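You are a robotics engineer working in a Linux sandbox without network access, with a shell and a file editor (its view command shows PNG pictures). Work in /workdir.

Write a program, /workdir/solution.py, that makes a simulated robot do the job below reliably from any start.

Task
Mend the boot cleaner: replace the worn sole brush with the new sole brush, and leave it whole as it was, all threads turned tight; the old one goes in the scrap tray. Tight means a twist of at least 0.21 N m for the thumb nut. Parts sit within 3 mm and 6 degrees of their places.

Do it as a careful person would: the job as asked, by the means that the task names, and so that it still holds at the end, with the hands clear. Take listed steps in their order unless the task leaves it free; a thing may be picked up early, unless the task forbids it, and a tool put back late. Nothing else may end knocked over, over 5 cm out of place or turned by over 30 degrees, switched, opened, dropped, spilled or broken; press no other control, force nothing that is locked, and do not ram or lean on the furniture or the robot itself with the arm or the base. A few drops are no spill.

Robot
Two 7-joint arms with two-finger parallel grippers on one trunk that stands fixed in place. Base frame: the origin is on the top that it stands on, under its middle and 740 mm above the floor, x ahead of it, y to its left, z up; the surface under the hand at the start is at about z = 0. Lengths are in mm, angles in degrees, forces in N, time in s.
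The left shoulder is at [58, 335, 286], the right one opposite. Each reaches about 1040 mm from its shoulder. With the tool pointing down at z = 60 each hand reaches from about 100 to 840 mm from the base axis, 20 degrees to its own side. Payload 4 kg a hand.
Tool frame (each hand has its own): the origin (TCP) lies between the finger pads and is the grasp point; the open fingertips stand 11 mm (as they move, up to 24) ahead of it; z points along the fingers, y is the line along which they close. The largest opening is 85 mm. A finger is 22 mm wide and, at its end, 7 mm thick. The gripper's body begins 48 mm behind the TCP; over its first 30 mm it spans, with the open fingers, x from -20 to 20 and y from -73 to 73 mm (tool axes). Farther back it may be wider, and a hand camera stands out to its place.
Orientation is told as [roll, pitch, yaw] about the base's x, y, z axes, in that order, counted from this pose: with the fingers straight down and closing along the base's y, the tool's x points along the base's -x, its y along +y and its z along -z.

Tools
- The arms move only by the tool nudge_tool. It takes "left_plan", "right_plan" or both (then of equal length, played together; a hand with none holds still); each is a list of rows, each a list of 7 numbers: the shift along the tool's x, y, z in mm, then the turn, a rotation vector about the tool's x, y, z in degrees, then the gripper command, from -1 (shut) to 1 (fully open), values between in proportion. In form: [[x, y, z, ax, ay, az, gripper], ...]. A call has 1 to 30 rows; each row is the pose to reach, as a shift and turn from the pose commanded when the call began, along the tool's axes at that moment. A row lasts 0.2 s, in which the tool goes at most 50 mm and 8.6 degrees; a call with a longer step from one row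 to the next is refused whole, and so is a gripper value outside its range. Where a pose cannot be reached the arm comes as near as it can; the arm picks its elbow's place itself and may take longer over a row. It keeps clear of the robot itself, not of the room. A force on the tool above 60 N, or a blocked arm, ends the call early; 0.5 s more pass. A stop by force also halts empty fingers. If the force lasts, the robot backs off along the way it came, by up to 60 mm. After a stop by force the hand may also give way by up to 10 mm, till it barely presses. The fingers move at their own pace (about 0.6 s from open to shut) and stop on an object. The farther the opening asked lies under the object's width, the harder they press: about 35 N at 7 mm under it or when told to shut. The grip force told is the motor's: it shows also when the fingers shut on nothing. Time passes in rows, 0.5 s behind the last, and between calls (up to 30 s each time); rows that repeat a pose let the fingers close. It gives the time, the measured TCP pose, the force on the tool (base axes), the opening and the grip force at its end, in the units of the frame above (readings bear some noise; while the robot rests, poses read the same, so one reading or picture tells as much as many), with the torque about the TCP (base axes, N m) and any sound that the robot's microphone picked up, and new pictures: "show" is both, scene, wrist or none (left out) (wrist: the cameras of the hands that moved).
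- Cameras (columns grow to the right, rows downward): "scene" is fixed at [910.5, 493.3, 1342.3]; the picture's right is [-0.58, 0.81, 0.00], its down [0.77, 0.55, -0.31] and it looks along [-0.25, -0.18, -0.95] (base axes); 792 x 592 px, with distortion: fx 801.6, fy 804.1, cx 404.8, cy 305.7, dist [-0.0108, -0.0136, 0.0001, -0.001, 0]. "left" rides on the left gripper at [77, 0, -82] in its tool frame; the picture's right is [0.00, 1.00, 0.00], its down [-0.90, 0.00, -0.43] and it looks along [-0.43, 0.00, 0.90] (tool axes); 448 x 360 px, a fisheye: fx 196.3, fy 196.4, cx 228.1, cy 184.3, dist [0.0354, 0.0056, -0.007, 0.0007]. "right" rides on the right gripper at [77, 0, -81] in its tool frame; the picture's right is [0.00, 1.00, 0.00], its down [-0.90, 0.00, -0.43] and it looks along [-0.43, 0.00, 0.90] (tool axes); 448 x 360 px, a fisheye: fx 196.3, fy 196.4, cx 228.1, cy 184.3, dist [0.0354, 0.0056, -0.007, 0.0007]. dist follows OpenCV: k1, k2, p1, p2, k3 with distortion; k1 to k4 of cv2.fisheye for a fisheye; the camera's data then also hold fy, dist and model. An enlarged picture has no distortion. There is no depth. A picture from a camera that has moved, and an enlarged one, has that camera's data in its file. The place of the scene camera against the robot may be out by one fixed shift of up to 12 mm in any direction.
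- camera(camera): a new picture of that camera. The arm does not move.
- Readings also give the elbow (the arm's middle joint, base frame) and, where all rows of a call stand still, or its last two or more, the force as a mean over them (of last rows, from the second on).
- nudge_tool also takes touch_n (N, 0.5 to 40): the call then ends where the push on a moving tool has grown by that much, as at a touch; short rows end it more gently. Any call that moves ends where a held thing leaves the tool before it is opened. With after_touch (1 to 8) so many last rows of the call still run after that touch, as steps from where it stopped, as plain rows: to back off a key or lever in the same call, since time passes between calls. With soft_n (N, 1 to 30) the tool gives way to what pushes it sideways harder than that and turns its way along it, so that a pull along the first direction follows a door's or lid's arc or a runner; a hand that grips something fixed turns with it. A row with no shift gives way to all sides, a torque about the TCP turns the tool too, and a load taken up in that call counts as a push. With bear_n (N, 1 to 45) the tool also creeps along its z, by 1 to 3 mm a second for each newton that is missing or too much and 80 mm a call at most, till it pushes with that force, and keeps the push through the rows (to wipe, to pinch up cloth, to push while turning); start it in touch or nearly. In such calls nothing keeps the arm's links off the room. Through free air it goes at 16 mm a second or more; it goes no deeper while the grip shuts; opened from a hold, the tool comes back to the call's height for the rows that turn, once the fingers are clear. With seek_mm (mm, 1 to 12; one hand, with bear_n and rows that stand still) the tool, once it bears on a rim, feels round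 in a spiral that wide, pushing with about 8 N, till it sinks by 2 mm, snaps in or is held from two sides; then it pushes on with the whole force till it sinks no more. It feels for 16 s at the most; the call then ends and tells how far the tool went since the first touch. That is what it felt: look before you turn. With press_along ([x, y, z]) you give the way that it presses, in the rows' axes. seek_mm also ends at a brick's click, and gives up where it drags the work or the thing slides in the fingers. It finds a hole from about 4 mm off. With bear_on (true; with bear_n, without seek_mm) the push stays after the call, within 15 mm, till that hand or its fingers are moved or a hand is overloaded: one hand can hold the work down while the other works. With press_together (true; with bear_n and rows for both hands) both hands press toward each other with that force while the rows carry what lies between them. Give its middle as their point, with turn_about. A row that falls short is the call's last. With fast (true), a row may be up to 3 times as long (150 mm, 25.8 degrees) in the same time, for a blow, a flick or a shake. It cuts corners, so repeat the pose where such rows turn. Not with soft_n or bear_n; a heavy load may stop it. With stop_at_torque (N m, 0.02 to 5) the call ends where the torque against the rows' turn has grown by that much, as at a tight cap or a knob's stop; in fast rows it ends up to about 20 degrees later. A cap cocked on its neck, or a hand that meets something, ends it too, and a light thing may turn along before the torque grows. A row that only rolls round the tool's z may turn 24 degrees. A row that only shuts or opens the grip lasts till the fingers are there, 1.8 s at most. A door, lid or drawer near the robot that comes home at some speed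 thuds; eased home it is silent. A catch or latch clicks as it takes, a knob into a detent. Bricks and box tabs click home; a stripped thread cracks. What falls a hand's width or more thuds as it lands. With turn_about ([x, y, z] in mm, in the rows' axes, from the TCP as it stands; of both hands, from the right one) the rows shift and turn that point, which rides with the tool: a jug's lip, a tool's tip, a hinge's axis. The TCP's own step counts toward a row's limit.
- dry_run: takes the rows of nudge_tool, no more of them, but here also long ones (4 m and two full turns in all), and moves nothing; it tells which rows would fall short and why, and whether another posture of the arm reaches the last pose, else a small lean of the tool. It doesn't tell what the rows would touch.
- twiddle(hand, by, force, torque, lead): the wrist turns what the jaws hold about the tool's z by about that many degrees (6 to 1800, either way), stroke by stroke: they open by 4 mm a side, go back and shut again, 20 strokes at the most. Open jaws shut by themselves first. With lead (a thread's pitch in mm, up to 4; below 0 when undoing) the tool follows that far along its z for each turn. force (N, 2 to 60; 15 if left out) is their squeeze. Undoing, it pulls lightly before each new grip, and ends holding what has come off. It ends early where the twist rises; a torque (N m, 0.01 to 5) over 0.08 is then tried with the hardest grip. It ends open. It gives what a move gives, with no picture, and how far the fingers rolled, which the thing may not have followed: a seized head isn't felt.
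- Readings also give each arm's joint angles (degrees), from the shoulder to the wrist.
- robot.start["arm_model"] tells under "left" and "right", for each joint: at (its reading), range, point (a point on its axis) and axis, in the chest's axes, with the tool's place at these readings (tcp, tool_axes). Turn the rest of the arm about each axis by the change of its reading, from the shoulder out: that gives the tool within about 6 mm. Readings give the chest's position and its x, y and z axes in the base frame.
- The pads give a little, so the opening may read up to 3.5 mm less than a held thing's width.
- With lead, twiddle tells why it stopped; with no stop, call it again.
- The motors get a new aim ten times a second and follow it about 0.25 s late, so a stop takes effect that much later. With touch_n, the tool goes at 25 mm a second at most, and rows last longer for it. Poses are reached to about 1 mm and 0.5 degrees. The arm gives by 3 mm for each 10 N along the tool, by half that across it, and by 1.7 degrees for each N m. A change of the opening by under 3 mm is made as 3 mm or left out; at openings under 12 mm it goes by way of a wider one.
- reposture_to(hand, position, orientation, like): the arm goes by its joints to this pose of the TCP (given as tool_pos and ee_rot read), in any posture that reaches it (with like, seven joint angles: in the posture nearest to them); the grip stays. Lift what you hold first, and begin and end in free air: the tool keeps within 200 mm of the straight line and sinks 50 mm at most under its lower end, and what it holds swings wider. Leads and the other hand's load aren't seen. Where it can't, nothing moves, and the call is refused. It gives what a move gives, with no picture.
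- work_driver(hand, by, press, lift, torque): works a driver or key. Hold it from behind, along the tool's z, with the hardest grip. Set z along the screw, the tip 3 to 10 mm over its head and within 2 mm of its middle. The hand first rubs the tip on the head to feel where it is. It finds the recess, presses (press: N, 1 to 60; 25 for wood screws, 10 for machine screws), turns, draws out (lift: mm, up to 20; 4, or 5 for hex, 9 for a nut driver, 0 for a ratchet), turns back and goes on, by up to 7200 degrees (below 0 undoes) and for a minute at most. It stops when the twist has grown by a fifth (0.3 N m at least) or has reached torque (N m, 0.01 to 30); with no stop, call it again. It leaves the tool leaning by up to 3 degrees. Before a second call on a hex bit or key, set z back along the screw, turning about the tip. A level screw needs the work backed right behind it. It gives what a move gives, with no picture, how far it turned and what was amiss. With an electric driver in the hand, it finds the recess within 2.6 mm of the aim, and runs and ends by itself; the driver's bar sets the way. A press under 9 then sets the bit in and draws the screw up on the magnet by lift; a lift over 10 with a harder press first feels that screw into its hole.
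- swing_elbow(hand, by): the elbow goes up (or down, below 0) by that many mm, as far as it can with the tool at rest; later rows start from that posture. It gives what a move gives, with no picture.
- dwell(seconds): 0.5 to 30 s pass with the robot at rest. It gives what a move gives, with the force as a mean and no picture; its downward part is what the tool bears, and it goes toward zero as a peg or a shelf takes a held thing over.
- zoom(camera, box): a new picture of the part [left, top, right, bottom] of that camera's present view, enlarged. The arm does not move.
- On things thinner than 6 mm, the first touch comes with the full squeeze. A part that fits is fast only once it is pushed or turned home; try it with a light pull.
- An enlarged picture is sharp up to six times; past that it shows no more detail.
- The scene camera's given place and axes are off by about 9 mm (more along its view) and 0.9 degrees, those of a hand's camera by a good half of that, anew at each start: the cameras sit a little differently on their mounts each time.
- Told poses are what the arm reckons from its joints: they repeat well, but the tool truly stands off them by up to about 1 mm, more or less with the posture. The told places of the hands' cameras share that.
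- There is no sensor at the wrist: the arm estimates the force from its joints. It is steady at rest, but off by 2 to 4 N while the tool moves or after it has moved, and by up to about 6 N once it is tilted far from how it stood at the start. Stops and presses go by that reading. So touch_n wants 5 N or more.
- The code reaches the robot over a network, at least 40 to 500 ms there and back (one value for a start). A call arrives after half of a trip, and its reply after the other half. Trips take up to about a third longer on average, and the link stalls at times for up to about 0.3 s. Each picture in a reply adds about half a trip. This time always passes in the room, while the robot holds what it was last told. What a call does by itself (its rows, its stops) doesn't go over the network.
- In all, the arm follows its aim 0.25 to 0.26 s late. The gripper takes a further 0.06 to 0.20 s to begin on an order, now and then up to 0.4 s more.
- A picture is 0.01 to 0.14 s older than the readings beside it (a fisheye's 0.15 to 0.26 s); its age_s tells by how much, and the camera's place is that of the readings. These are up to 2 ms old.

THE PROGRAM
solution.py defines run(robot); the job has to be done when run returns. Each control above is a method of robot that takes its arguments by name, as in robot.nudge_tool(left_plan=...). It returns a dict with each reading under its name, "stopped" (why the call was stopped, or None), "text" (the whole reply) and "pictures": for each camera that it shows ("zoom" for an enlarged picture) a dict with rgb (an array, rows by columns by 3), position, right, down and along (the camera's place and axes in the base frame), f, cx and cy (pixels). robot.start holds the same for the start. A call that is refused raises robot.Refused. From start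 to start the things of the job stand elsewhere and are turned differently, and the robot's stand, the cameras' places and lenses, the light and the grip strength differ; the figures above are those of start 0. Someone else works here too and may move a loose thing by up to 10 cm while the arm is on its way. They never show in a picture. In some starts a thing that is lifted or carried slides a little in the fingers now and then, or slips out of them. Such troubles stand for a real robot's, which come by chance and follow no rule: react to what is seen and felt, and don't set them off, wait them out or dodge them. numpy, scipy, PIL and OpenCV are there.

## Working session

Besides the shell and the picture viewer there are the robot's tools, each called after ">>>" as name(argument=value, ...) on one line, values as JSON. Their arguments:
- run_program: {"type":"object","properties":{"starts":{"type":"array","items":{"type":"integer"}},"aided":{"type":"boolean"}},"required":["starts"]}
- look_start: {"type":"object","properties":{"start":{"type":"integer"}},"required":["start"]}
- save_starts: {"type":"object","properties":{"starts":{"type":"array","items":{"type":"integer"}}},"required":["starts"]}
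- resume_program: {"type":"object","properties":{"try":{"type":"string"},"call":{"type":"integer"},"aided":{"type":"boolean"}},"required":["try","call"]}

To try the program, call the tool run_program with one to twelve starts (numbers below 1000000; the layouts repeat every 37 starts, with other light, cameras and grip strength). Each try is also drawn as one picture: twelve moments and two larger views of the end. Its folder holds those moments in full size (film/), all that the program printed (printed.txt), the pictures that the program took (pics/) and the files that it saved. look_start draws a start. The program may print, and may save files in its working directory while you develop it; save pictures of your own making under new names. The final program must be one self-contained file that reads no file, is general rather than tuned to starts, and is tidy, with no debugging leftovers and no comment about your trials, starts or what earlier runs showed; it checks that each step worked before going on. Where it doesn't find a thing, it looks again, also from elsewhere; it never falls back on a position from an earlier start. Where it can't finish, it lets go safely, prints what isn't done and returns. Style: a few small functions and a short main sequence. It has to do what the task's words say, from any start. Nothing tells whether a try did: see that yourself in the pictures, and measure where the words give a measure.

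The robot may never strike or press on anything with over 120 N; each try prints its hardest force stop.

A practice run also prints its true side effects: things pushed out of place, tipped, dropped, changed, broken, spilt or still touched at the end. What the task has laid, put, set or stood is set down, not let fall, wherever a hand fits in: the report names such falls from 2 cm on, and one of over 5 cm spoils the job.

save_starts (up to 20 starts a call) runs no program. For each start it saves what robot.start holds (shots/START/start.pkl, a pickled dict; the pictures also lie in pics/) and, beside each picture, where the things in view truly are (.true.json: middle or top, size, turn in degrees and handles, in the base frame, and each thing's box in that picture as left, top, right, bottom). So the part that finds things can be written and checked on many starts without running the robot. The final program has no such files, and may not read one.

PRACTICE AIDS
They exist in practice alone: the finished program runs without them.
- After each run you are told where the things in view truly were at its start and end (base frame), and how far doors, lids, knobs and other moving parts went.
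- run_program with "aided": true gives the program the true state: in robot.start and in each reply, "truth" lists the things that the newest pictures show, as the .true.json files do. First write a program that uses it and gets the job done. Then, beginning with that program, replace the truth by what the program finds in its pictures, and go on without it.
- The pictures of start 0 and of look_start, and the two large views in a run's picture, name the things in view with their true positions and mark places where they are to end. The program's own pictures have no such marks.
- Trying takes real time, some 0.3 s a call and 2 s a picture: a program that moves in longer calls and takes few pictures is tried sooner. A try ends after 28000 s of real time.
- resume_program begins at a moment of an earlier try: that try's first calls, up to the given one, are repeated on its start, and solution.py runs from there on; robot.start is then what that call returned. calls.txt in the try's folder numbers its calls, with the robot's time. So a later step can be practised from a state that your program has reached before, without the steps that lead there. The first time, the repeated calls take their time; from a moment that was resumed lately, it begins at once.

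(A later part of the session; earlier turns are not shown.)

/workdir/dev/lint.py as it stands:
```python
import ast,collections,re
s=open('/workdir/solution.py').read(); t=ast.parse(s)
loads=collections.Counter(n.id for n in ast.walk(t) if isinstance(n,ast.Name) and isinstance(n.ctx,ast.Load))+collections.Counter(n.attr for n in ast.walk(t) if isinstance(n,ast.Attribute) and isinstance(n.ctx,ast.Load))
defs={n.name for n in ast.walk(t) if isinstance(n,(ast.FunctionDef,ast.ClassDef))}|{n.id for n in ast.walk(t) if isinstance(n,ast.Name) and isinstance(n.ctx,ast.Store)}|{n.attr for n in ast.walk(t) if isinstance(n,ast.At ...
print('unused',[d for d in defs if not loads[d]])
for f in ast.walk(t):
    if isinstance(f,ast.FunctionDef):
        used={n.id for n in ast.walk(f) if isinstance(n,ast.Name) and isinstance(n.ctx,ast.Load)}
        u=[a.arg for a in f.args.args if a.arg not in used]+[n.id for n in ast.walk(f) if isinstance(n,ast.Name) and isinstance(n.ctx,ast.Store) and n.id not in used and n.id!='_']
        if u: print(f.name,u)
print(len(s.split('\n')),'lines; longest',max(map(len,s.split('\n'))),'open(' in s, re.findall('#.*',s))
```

>>> run_program(starts=[100,101,102,103,104,105,106,107,108,109,110,111])

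```text
start 100: the program ran to its end; ended at 1297 s after 418 calls; force stops 0; side effects: none; picture: runs/046_start100/film.png
truly, at the start (base frame, mm): boot cleaner base middle [450.0, 193.0, 62.0], turned -133.0 degrees; keeper frame middle [450.0, 193.0, 42.0], turned -133.0 degrees; new sole brush middle [188.0, 165.0, 20.0], turned 122.0 degrees; side brush middle [510.0, 257.0, 71.0], turned -133.0 degrees; side brush middle [389.0, 129.0, 71.0], turned 47.0 degrees; thumb nut middle [518.0, 266.0, 117.0], turned -133.0 degrees; thumb nut middle [381.0, 120.0, 117.0], turned -133.0 degrees; worn sole brush middle [450.0, 193.0, 34.0], turned -133.0 degrees; scrap top [780.0, 275.0, 4.0], turned 180.0 degrees; leaflet middle [503.0, -250.0, 133.0], turned -165.0 degrees
truly, at the end (base frame, mm): boot cleaner base middle [449.0, 193.0, 62.0], turned -133.0 degrees; keeper frame middle [449.0, 194.0, 42.0], turned -133.0 degrees; new sole brush middle [449.0, 193.0, 34.0], turned 47.0 degrees; side brush middle [509.0, 257.0, 71.0], turned -132.0 degrees; side brush middle [388.0, 129.0, 71.0], turned 47.0 degrees; thumb nut middle [518.0, 266.0, 117.0], turned -134.0 degrees; thumb nut middle [381.0, 120.0, 117.0], turned -156.0 degrees; worn sole brush middle [780.0, 274.0, 24.0], turned -180.0 degrees; scrap top [780.0, 275.0, 4.0], turned -180.0 degrees; scrap tray middle [780.0, 275.0, 15.0], turned -180.0 degrees
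the thumb nut slipped from the fingers; trying again
the fingers met something on their way to the thumb nut; trying again
The boot cleaner is mended.

start 101: the program ran to its end; ended at 1093 s after 402 calls; force stops 0; side effects: none; picture: runs/046_start101/film.png
truly, at the start (base frame, mm): boot cleaner base middle [374.0, 109.0, 62.0], turned -168.0 degrees; keeper frame middle [374.0, 109.0, 42.0], turned -168.0 degrees; new sole brush middle [449.0, 309.0, 20.0], turned 125.0 degrees; side brush middle [460.0, 127.0, 71.0], turned -168.0 degrees; side brush middle [287.0, 91.0, 71.0], turned 12.0 degrees; thumb nut middle [472.0, 129.0, 117.0], turned -168.0 degrees; thumb nut middle [276.0, 89.0, 117.0], turned -168.0 degrees; worn sole brush middle [374.0, 109.0, 34.0], turned -168.0 degrees; scrap top [780.0, 275.0, 4.0], turned 180.0 degrees; leaflet middle [469.0, -229.0, 133.0], turned -176.0 degrees
truly, at the end (base frame, mm): boot cleaner base middle [374.0, 109.0, 62.0], turned -168.0 degrees; keeper frame middle [374.0, 108.0, 42.0], turned -168.0 degrees; new sole brush middle [374.0, 109.0, 34.0], turned -168.0 degrees; side brush middle [460.0, 126.0, 71.0], turned -169.0 degrees; side brush middle [288.0, 91.0, 71.0], turned 12.0 degrees; thumb nut middle [472.0, 129.0, 117.0], turned 174.0 degrees; thumb nut middle [276.0, 89.0, 117.0], turned 178.0 degrees; worn sole brush middle [780.0, 274.0, 24.0], turned -180.0 degrees; scrap top [780.0, 275.0, 4.0], turned -180.0 degrees; leaflet middle [469.0, -229.0, 133.0], turned -176.0 degrees; scrap tray middle [780.0, 275.0, 15.0], turned -180.0 degrees
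The boot cleaner is mended.

start 102: the program ran to its end; ended at 1431 s after 526 calls; force stops 0; side effects: none; picture: runs/046_start102/film.png
truly, at the start (base frame, mm): boot cleaner base middle [389.0, 208.0, 62.0], turned 121.0 degrees; keeper frame middle [389.0, 208.0, 42.0], turned 121.0 degrees; new sole brush middle [85.0, 158.0, 20.0], turned -136.0 degrees; side brush middle [434.0, 132.0, 71.0], turned 121.0 degrees; side brush middle [343.0, 284.0, 71.0], turned -59.0 degrees; thumb nut middle [441.0, 122.0, 117.0], turned 121.0 degrees; thumb nut middle [337.0, 294.0, 117.0], turned 121.0 degrees; worn sole brush middle [389.0, 208.0, 34.0], turned 121.0 degrees; scrap top [780.0, 275.0, 4.0], turned 180.0 degrees; leaflet middle [452.0, -182.0, 133.0], turned -160.0 degrees
truly, at the end (base frame, mm): boot cleaner base middle [389.0, 208.0, 62.0], turned 121.0 degrees; keeper frame middle [389.0, 208.0, 42.0], turned 121.0 degrees; new sole brush middle [389.0, 207.0, 34.0], turned -59.0 degrees; side brush middle [434.0, 133.0, 71.0], turned 121.0 degrees; side brush middle [344.0, 283.0, 71.0], turned -59.0 degrees; thumb nut middle [441.0, 122.0, 117.0], turned 104.0 degrees; thumb nut middle [337.0, 294.0, 117.0], turned 105.0 degrees; worn sole brush middle [779.0, 274.0, 24.0], turned -180.0 degrees; scrap top [780.0, 275.0, 4.0], turned 180.0 degrees; leaflet middle [452.0, -182.0, 133.0], turned -160.0 degrees; scrap tray middle [780.0, 275.0, 15.0], turned 180.0 degrees
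the side brush slipped from the fingers; trying again
the fingers met something on their way to the side brush; trying again
the side brush slipped from the fingers; trying again
the new sole brush did not come down on its place; trying again
The boot cleaner is mended.

start 103: the program ran to its end; ended at 1081 s after 376 calls; force stops 0; side effects: none; picture: runs/046_start103/film.png
truly, at the start (base frame, mm): boot cleaner base middle [525.0, 36.0, 62.0], turned 173.0 degrees; keeper frame middle [525.0, 36.0, 42.0], turned 173.0 degrees; new sole brush middle [368.0, 236.0, 20.0], turned 59.0 degrees; side brush middle [612.0, 25.0, 71.0], turned 173.0 degrees; side brush middle [437.0, 47.0, 71.0], turned -7.0 degrees; thumb nut middle [624.0, 24.0, 117.0], turned 173.0 degrees; thumb nut middle [425.0, 48.0, 117.0], turned 173.0 degrees; worn sole brush middle [525.0, 36.0, 34.0], turned 173.0 degrees; scrap top [780.0, 275.0, 4.0], turned 180.0 degrees; leaflet middle [589.0, -224.0, 133.0], turned 161.0 degrees
truly, at the end (base frame, mm): boot cleaner base middle [525.0, 36.0, 62.0], turned 173.0 degrees; keeper frame middle [525.0, 36.0, 42.0], turned 173.0 degrees; new sole brush middle [525.0, 36.0, 34.0], turned -7.0 degrees; side brush middle [613.0, 25.0, 71.0], turned 172.0 degrees; side brush middle [437.0, 47.0, 71.0], turned -7.0 degrees; thumb nut middle [624.0, 24.0, 117.0], turned 155.0 degrees; thumb nut middle [425.0, 48.0, 117.0], turned 153.0 degrees; worn sole brush middle [780.0, 274.0, 24.0], turned -180.0 degrees; scrap top [780.0, 275.0, 4.0], turned -180.0 degrees; leaflet middle [589.0, -224.0, 133.0], turned 161.0 degrees; scrap tray middle [780.0, 275.0, 15.0], turned -180.0 degrees
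The boot cleaner is mended.

start 104: the program ran to its end; ended at 1119 s after 399 calls; force stops 0; side effects: none; picture: runs/046_start104/film.png
truly, at the start (base frame, mm): boot cleaner base middle [401.0, 211.0, 62.0], turned -168.0 degrees; keeper frame middle [401.0, 211.0, 42.0], turned -168.0 degrees; new sole brush middle [148.0, 170.0, 20.0], turned 144.0 degrees; side brush middle [487.0, 230.0, 71.0], turned -168.0 degrees; side brush middle [315.0, 192.0, 71.0], turned 12.0 degrees; thumb nut middle [499.0, 233.0, 117.0], turned -168.0 degrees; thumb nut middle [303.0, 190.0, 117.0], turned -168.0 degrees; worn sole brush middle [401.0, 211.0, 34.0], turned -168.0 degrees; scrap top [780.0, 275.0, 4.0], turned 180.0 degrees; leaflet middle [353.0, -186.0, 133.0], turned 170.0 degrees
truly, at the end (base frame, mm): boot cleaner base middle [401.0, 211.0, 62.0], turned -167.0 degrees; keeper frame middle [402.0, 211.0, 42.0], turned -168.0 degrees; new sole brush middle [401.0, 211.0, 34.0], turned 13.0 degrees; side brush middle [487.0, 229.0, 71.0], turned -167.0 degrees; side brush middle [315.0, 192.0, 71.0], turned 13.0 degrees; thumb nut middle [499.0, 233.0, 117.0], turned 171.0 degrees; thumb nut middle [304.0, 190.0, 117.0], turned 170.0 degrees; worn sole brush middle [780.0, 275.0, 24.0], turned -180.0 degrees; scrap top [780.0, 275.0, 4.0], turned -180.0 degrees; scrap tray middle [780.0, 275.0, 15.0], turned -180.0 degrees
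The boot cleaner is mended.

start 105: the program ran to its end; ended at 1048 s after 378 calls; force stops 0; side effects: none; picture: runs/046_start105/film.png
truly, at the start (base frame, mm): boot cleaner base middle [171.0, 73.0, 62.0], turned 100.0 degrees; keeper frame middle [171.0, 73.0, 42.0], turned 100.0 degrees; new sole brush middle [426.0, 197.0, 20.0], turned -88.0 degrees; side brush middle [186.0, -14.0, 71.0], turned 100.0 degrees; side brush middle [155.0, 160.0, 71.0], turned -80.0 degrees; thumb nut middle [188.0, -26.0, 117.0], turned 100.0 degrees; thumb nut middle [153.0, 171.0, 117.0], turned 100.0 degrees; worn sole brush middle [171.0, 73.0, 34.0], turned 100.0 degrees; scrap top [375.0, -280.0, 4.0], turned 90.0 degrees; scrap tray middle [375.0, -280.0, 15.0], turned 90.0 degrees
truly, at the end (base frame, mm): boot cleaner base middle [170.0, 73.0, 62.0], turned 100.0 degrees; keeper frame middle [170.0, 74.0, 42.0], turned 100.0 degrees; new sole brush middle [170.0, 73.0, 34.0], turned -80.0 degrees; side brush middle [185.0, -13.0, 71.0], turned 100.0 degrees; side brush middle [155.0, 160.0, 71.0], turned -80.0 degrees; thumb nut middle [188.0, -25.0, 117.0], turned 77.0 degrees; thumb nut middle [153.0, 171.0, 117.0], turned 78.0 degrees; worn sole brush middle [375.0, -280.0, 24.0], turned 90.0 degrees; scrap top [375.0, -280.0, 4.0], turned 90.0 degrees; scrap tray middle [375.0, -280.0, 15.0], turned 90.0 degrees; leaflet middle [-190.0, -16.0, 133.0], turned 90.0 degrees
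The boot cleaner is mended.

start 106: the program ran to its end; ended at 1114 s after 403 calls; force stops 0; side effects: none; picture: runs/046_start106/film.png
truly, at the start (base frame, mm): boot cleaner base middle [496.0, 176.0, 62.0], turned -125.0 degrees; keeper frame middle [496.0, 176.0, 42.0], turned -125.0 degrees; new sole brush middle [261.0, 301.0, 20.0], turned 145.0 degrees; side brush middle [547.0, 248.0, 71.0], turned -125.0 degrees; side brush middle [445.0, 104.0, 71.0], turned 55.0 degrees; thumb nut middle [554.0, 258.0, 117.0], turned -125.0 degrees; thumb nut middle [439.0, 94.0, 117.0], turned -125.0 degrees; worn sole brush middle [496.0, 176.0, 34.0], turned -125.0 degrees; scrap top [780.0, 275.0, 4.0], turned 180.0 degrees; leaflet middle [515.0, -186.0, 133.0], turned 162.0 degrees
truly, at the end (base frame, mm): boot cleaner base middle [496.0, 176.0, 62.0], turned -125.0 degrees; keeper frame middle [497.0, 177.0, 42.0], turned -125.0 degrees; new sole brush middle [496.0, 176.0, 34.0], turned 55.0 degrees; side brush middle [547.0, 249.0, 71.0], turned -125.0 degrees; side brush middle [445.0, 105.0, 71.0], turned 54.0 degrees; thumb nut middle [554.0, 258.0, 117.0], turned -146.0 degrees; thumb nut middle [439.0, 94.0, 117.0], turned -133.0 degrees; worn sole brush middle [778.0, 274.0, 24.0], turned 180.0 degrees; scrap top [780.0, 275.0, 4.0], turned 180.0 degrees; scrap tray middle [780.0, 275.0, 15.0], turned 180.0 degrees
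the worn sole brush slipped from the fingers; trying again
The boot cleaner is mended.

start 107: the program ran to its end; ended at 1085 s after 402 calls; force stops 0; side effects: none; picture: runs/046_start107/film.png
truly, at the start (base frame, mm): boot cleaner base middle [227.0, -8.0, 62.0], turned 56.0 degrees; keeper frame middle [227.0, -8.0, 42.0], turned 56.0 degrees; new sole brush middle [283.0, 314.0, 20.0], turned -45.0 degrees; side brush middle [177.0, -81.0, 71.0], turned 56.0 degrees; side brush middle [276.0, 66.0, 71.0], turned -124.0 degrees; thumb nut middle [171.0, -91.0, 117.0], turned 56.0 degrees; thumb nut middle [282.0, 76.0, 117.0], turned 56.0 degrees; worn sole brush middle [227.0, -8.0, 34.0], turned 56.0 degrees; scrap top [325.0, -330.0, 4.0], turned 90.0 degrees; scrap tray middle [325.0, -330.0, 15.0], turned 90.0 degrees
truly, at the end (base frame, mm): boot cleaner base middle [227.0, -8.0, 62.0], turned 56.0 degrees; keeper frame middle [227.0, -7.0, 42.0], turned 56.0 degrees; new sole brush middle [227.0, -7.0, 34.0], turned -124.0 degrees; side brush middle [178.0, -82.0, 71.0], turned 56.0 degrees; side brush middle [276.0, 66.0, 71.0], turned -124.0 degrees; thumb nut middle [171.0, -91.0, 117.0], turned 37.0 degrees; thumb nut middle [282.0, 76.0, 117.0], turned 34.0 degrees; worn sole brush middle [325.0, -331.0, 24.0], turned 90.0 degrees; scrap top [325.0, -330.0, 4.0], turned 90.0 degrees
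The boot cleaner is mended.

start 108: the program ran to its end; ended at 1283 s after 429 calls; force stops 0; side effects: none; picture: runs/046_start108/film.png
truly, at the start (base frame, mm): boot cleaner base middle [309.0, -286.0, 62.0], turned 98.0 degrees; keeper frame middle [309.0, -286.0, 42.0], turned 98.0 degrees; new sole brush middle [272.0, 42.0, 20.0], turned -162.0 degrees; side brush middle [321.0, -373.0, 71.0], turned 98.0 degrees; side brush middle [296.0, -198.0, 71.0], turned -82.0 degrees; thumb nut middle [323.0, -385.0, 117.0], turned 98.0 degrees; thumb nut middle [294.0, -187.0, 117.0], turned 98.0 degrees; worn sole brush middle [309.0, -286.0, 34.0], turned 98.0 degrees; scrap top [375.0, -580.0, 4.0], turned 90.0 degrees; scrap tray middle [375.0, -580.0, 15.0], turned 90.0 degrees
truly, at the end (base frame, mm): boot cleaner base middle [309.0, -286.0, 62.0], turned 98.0 degrees; keeper frame middle [308.0, -286.0, 42.0], turned 98.0 degrees; new sole brush middle [309.0, -285.0, 34.0], turned 98.0 degrees; side brush middle [321.0, -372.0, 71.0], turned 99.0 degrees; side brush middle [295.0, -198.0, 71.0], turned -81.0 degrees; thumb nut middle [323.0, -385.0, 117.0], turned 83.0 degrees; thumb nut middle [294.0, -187.0, 117.0], turned 85.0 degrees; worn sole brush middle [375.0, -580.0, 24.0], turned 90.0 degrees; scrap top [375.0, -580.0, 4.0], turned 90.0 degrees; scrap tray middle [375.0, -580.0, 15.0], turned 90.0 degrees
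the new sole brush slipped from the fingers; trying again
The boot cleaner is mended.

start 109: the program ran to its end; ended at 1186 s after 415 calls; force stops 0; side effects: none; picture: runs/046_start109/film.png
truly, at the start (base frame, mm): boot cleaner base middle [219.0, 38.0, 62.0], turned 58.0 degrees; keeper frame middle [219.0, 38.0, 42.0], turned 58.0 degrees; new sole brush middle [269.0, 363.0, 20.0], turned 78.0 degrees; side brush middle [172.0, -37.0, 71.0], turned 58.0 degrees; side brush middle [267.0, 112.0, 71.0], turned -122.0 degrees; thumb nut middle [166.0, -47.0, 117.0], turned 58.0 degrees; thumb nut middle [273.0, 122.0, 117.0], turned 58.0 degrees; worn sole brush middle [219.0, 38.0, 34.0], turned 58.0 degrees; scrap top [325.0, -330.0, 4.0], turned 90.0 degrees; scrap tray middle [325.0, -330.0, 15.0], turned 90.0 degrees
truly, at the end (base frame, mm): boot cleaner base middle [219.0, 38.0, 62.0], turned 58.0 degrees; keeper frame middle [219.0, 38.0, 42.0], turned 58.0 degrees; new sole brush middle [219.0, 38.0, 34.0], turned 58.0 degrees; side brush middle [171.0, -37.0, 71.0], turned 58.0 degrees; side brush middle [266.0, 113.0, 71.0], turned -123.0 degrees; thumb nut middle [166.0, -47.0, 117.0], turned 45.0 degrees; thumb nut middle [273.0, 122.0, 117.0], turned 37.0 degrees; worn sole brush middle [324.0, -328.0, 24.0], turned -90.0 degrees; scrap top [325.0, -330.0, 4.0], turned 90.0 degrees
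the side brush slipped from the fingers; trying again
The boot cleaner is mended.

start 110: the program ran to its end; ended at 1076 s after 406 calls; force stops 0; side effects: none; picture: runs/046_start110/film.png
truly, at the start (base frame, mm): boot cleaner base middle [267.0, 66.0, 62.0], turned 56.0 degrees; keeper frame middle [267.0, 66.0, 42.0], turned 56.0 degrees; new sole brush middle [405.0, 463.0, 20.0], turned 78.0 degrees; side brush middle [217.0, -7.0, 71.0], turned 56.0 degrees; side brush middle [317.0, 139.0, 71.0], turned -124.0 degrees; thumb nut middle [210.0, -16.0, 117.0], turned 56.0 degrees; thumb nut middle [323.0, 149.0, 117.0], turned 56.0 degrees; worn sole brush middle [267.0, 66.0, 34.0], turned 56.0 degrees; scrap top [375.0, -280.0, 4.0], turned 90.0 degrees; scrap tray middle [375.0, -280.0, 15.0], turned 90.0 degrees
truly, at the end (base frame, mm): boot cleaner base middle [267.0, 66.0, 62.0], turned 56.0 degrees; keeper frame middle [268.0, 66.0, 42.0], turned 56.0 degrees; new sole brush middle [267.0, 66.0, 34.0], turned -124.0 degrees; side brush middle [218.0, -6.0, 71.0], turned 56.0 degrees; side brush middle [318.0, 139.0, 71.0], turned -124.0 degrees; thumb nut middle [211.0, -16.0, 117.0], turned 39.0 degrees; thumb nut middle [324.0, 149.0, 117.0], turned 42.0 degrees; worn sole brush middle [376.0, -281.0, 24.0], turned 90.0 degrees; scrap top [375.0, -280.0, 4.0], turned 90.0 degrees
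The boot cleaner is mended.

start 111: the program ran to its end; ended at 1354 s after 426 calls; force stops 0; side effects: none; picture: runs/046_start111/film.png
truly, at the start (base frame, mm): boot cleaner base middle [478.0, 276.0, 62.0], turned 166.0 degrees; keeper frame middle [478.0, 276.0, 42.0], turned 166.0 degrees; new sole brush middle [220.0, 238.0, 20.0], turned 136.0 degrees; side brush middle [564.0, 254.0, 71.0], turned 166.0 degrees; side brush middle [393.0, 297.0, 71.0], turned -14.0 degrees; thumb nut middle [575.0, 251.0, 117.0], turned 166.0 degrees; thumb nut middle [381.0, 300.0, 117.0], turned 166.0 degrees; worn sole brush middle [478.0, 276.0, 34.0], turned 166.0 degrees; scrap top [780.0, 275.0, 4.0], turned 180.0 degrees; leaflet middle [459.0, -228.0, 133.0], turned 165.0 degrees
truly, at the end (base frame, mm): boot cleaner base middle [479.0, 276.0, 62.0], turned 166.0 degrees; keeper frame middle [478.0, 276.0, 42.0], turned 166.0 degrees; new sole brush middle [479.0, 275.0, 34.0], turned 166.0 degrees; side brush middle [564.0, 253.0, 71.0], turned 166.0 degrees; side brush middle [394.0, 297.0, 71.0], turned -15.0 degrees; thumb nut middle [576.0, 251.0, 117.0], turned 143.0 degrees; thumb nut middle [382.0, 300.0, 117.0], turned 157.0 degrees; worn sole brush middle [779.0, 274.0, 24.0], turned 180.0 degrees; scrap top [780.0, 275.0, 4.0], turned 180.0 degrees; scrap tray middle [780.0, 275.0, 15.0], turned 180.0 degrees
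the side brush slipped from the fingers; trying again
The boot cleaner is mended.
```

```bash
cd /workdir; ls -la solution.py; wc -l solution.py; ls -d runs/046* ; python3 dev/lint.py; grep -nE "truth|open\(|pickle|imwrite|imread" solution.py | head; for d in runs/046_start*; do echo "== $d"; tail -n 25 $d/printed.txt; done
```

```text
-rw-r--r-- 1 agent agent 67499 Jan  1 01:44 solution.py
1326 solution.py
runs/046_start100
runs/046_start101
runs/046_start102
runs/046_start103
runs/046_start104
runs/046_start105
runs/046_start106
runs/046_start107
runs/046_start108
runs/046_start109
runs/046_start110
runs/046_start111
unused ['run', '_', '__init__']
clear_height ['part']
1327 lines; longest 120 False ['# ---------------------------------------------------------------- poses', "# ---------------------------------------------------------------- the parts' shapes", "# The small parts' convex pieces, and the ways in which they may come to rest: their axis' tilt and the turn about it.", '# ---------------------------------------------------------------- vision', '# ---------------------------------------------------------------- the table', '# ---------------------------------------------------------------- an arm', "# from the other arm's foot", "# the least tilt of the tool's axes takes long rows off course", '# ---------------------------------------------------------------- the job', "# the hand's roll, sideways shift and height", '# ------------------------------------------------------------ moving about', '# a load that slides in the fingers must not hook a post', '# an unsure hold may let it hang lower', "# under the trunk's beam", '# ------------------------------------------------------------ looking', '# ------------------------------------------------------------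 planning', '# ------------------------------------------------------------ handling', "# Bearing on a post's top would pivot the long frame in the fingers, so it is only wiggled.", '# at a second spot, the hold is to blame', '# ------------------------------------------------------------ the nuts']
== runs/046_start100
the thumb nut slipped from the fingers; trying again
the fingers met something on their way to the thumb nut; trying again
The boot cleaner is mended.
== runs/046_start101
The boot cleaner is mended.
== runs/046_start102
the side brush slipped from the fingers; trying again
the fingers met something on their way to the side brush; trying again
the side brush slipped from the fingers; trying again
the new sole brush did not come down on its place; trying again
The boot cleaner is mended.
== runs/046_start103
The boot cleaner is mended.
== runs/046_start104
The boot cleaner is mended.
== runs/046_start105
The boot cleaner is mended.
== runs/046_start106
the worn sole brush slipped from the fingers; trying again
The boot cleaner is mended.
== runs/046_start107
The boot cleaner is mended.
== runs/046_start108
the new sole brush slipped from the fingers; trying again
The boot cleaner is mended.
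== runs/046_start109
the side brush slipped from the fingers; trying again
The boot cleaner is mended.
== runs/046_start110
The boot cleaner is mended.
== runs/046_start111
the side brush slipped from the fingers; trying again
The boot cleaner is mended.
```

View /workdir/runs/046_start100/film.png

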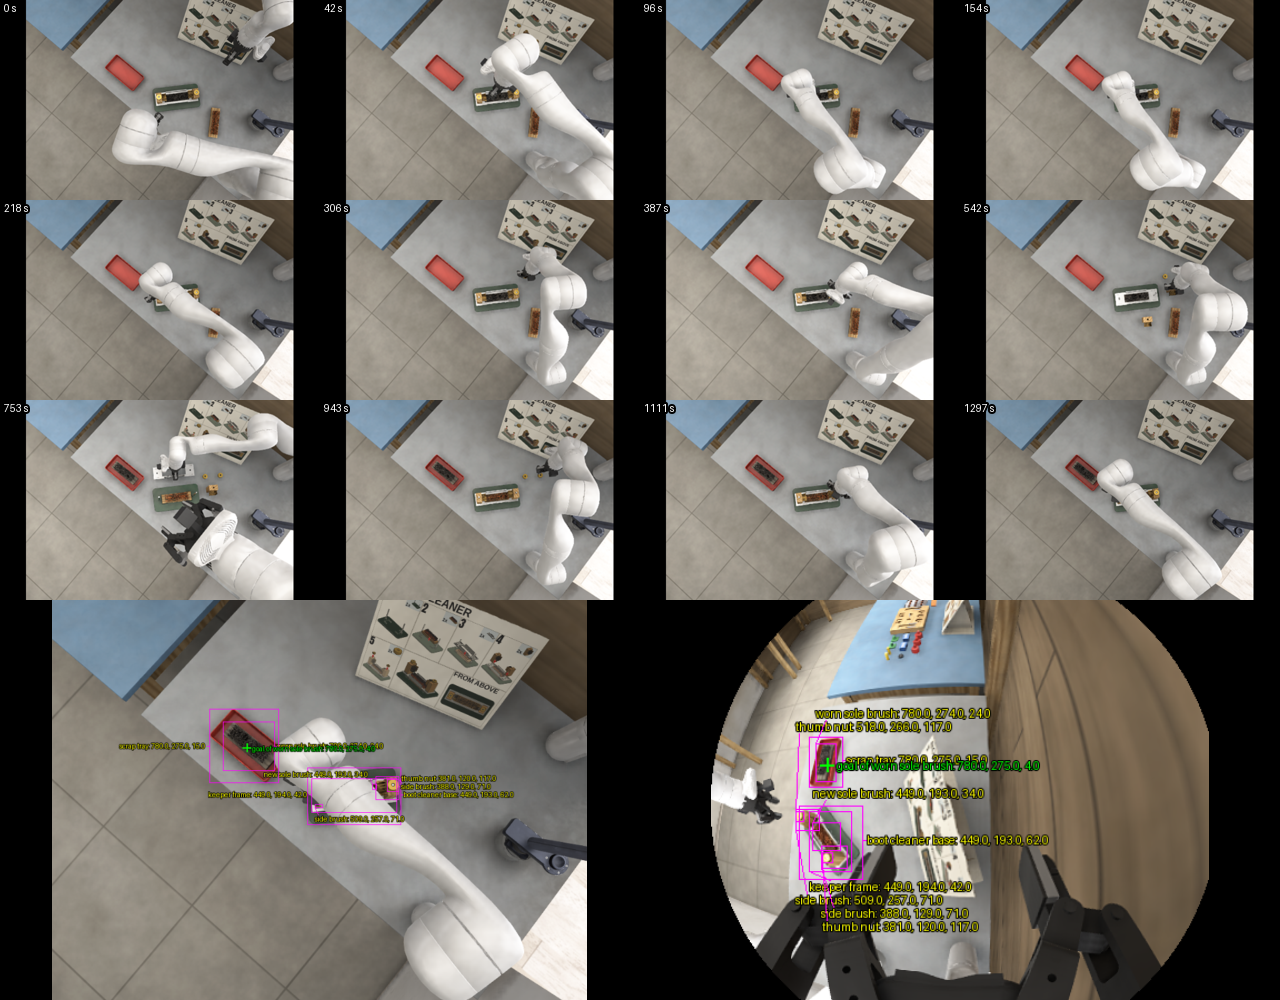

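View /workdir/runs/046_start102/film.png

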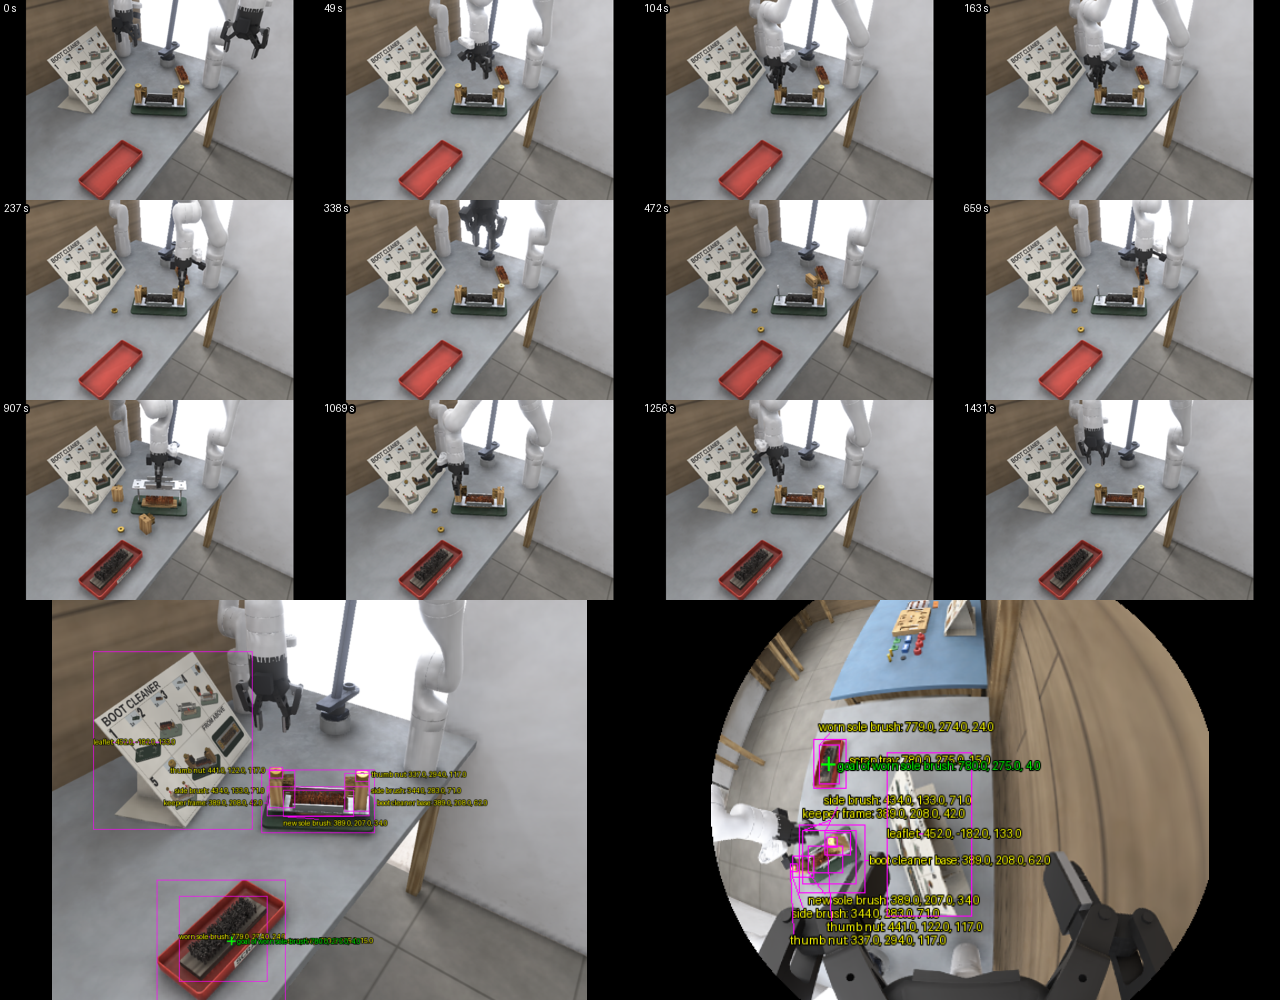

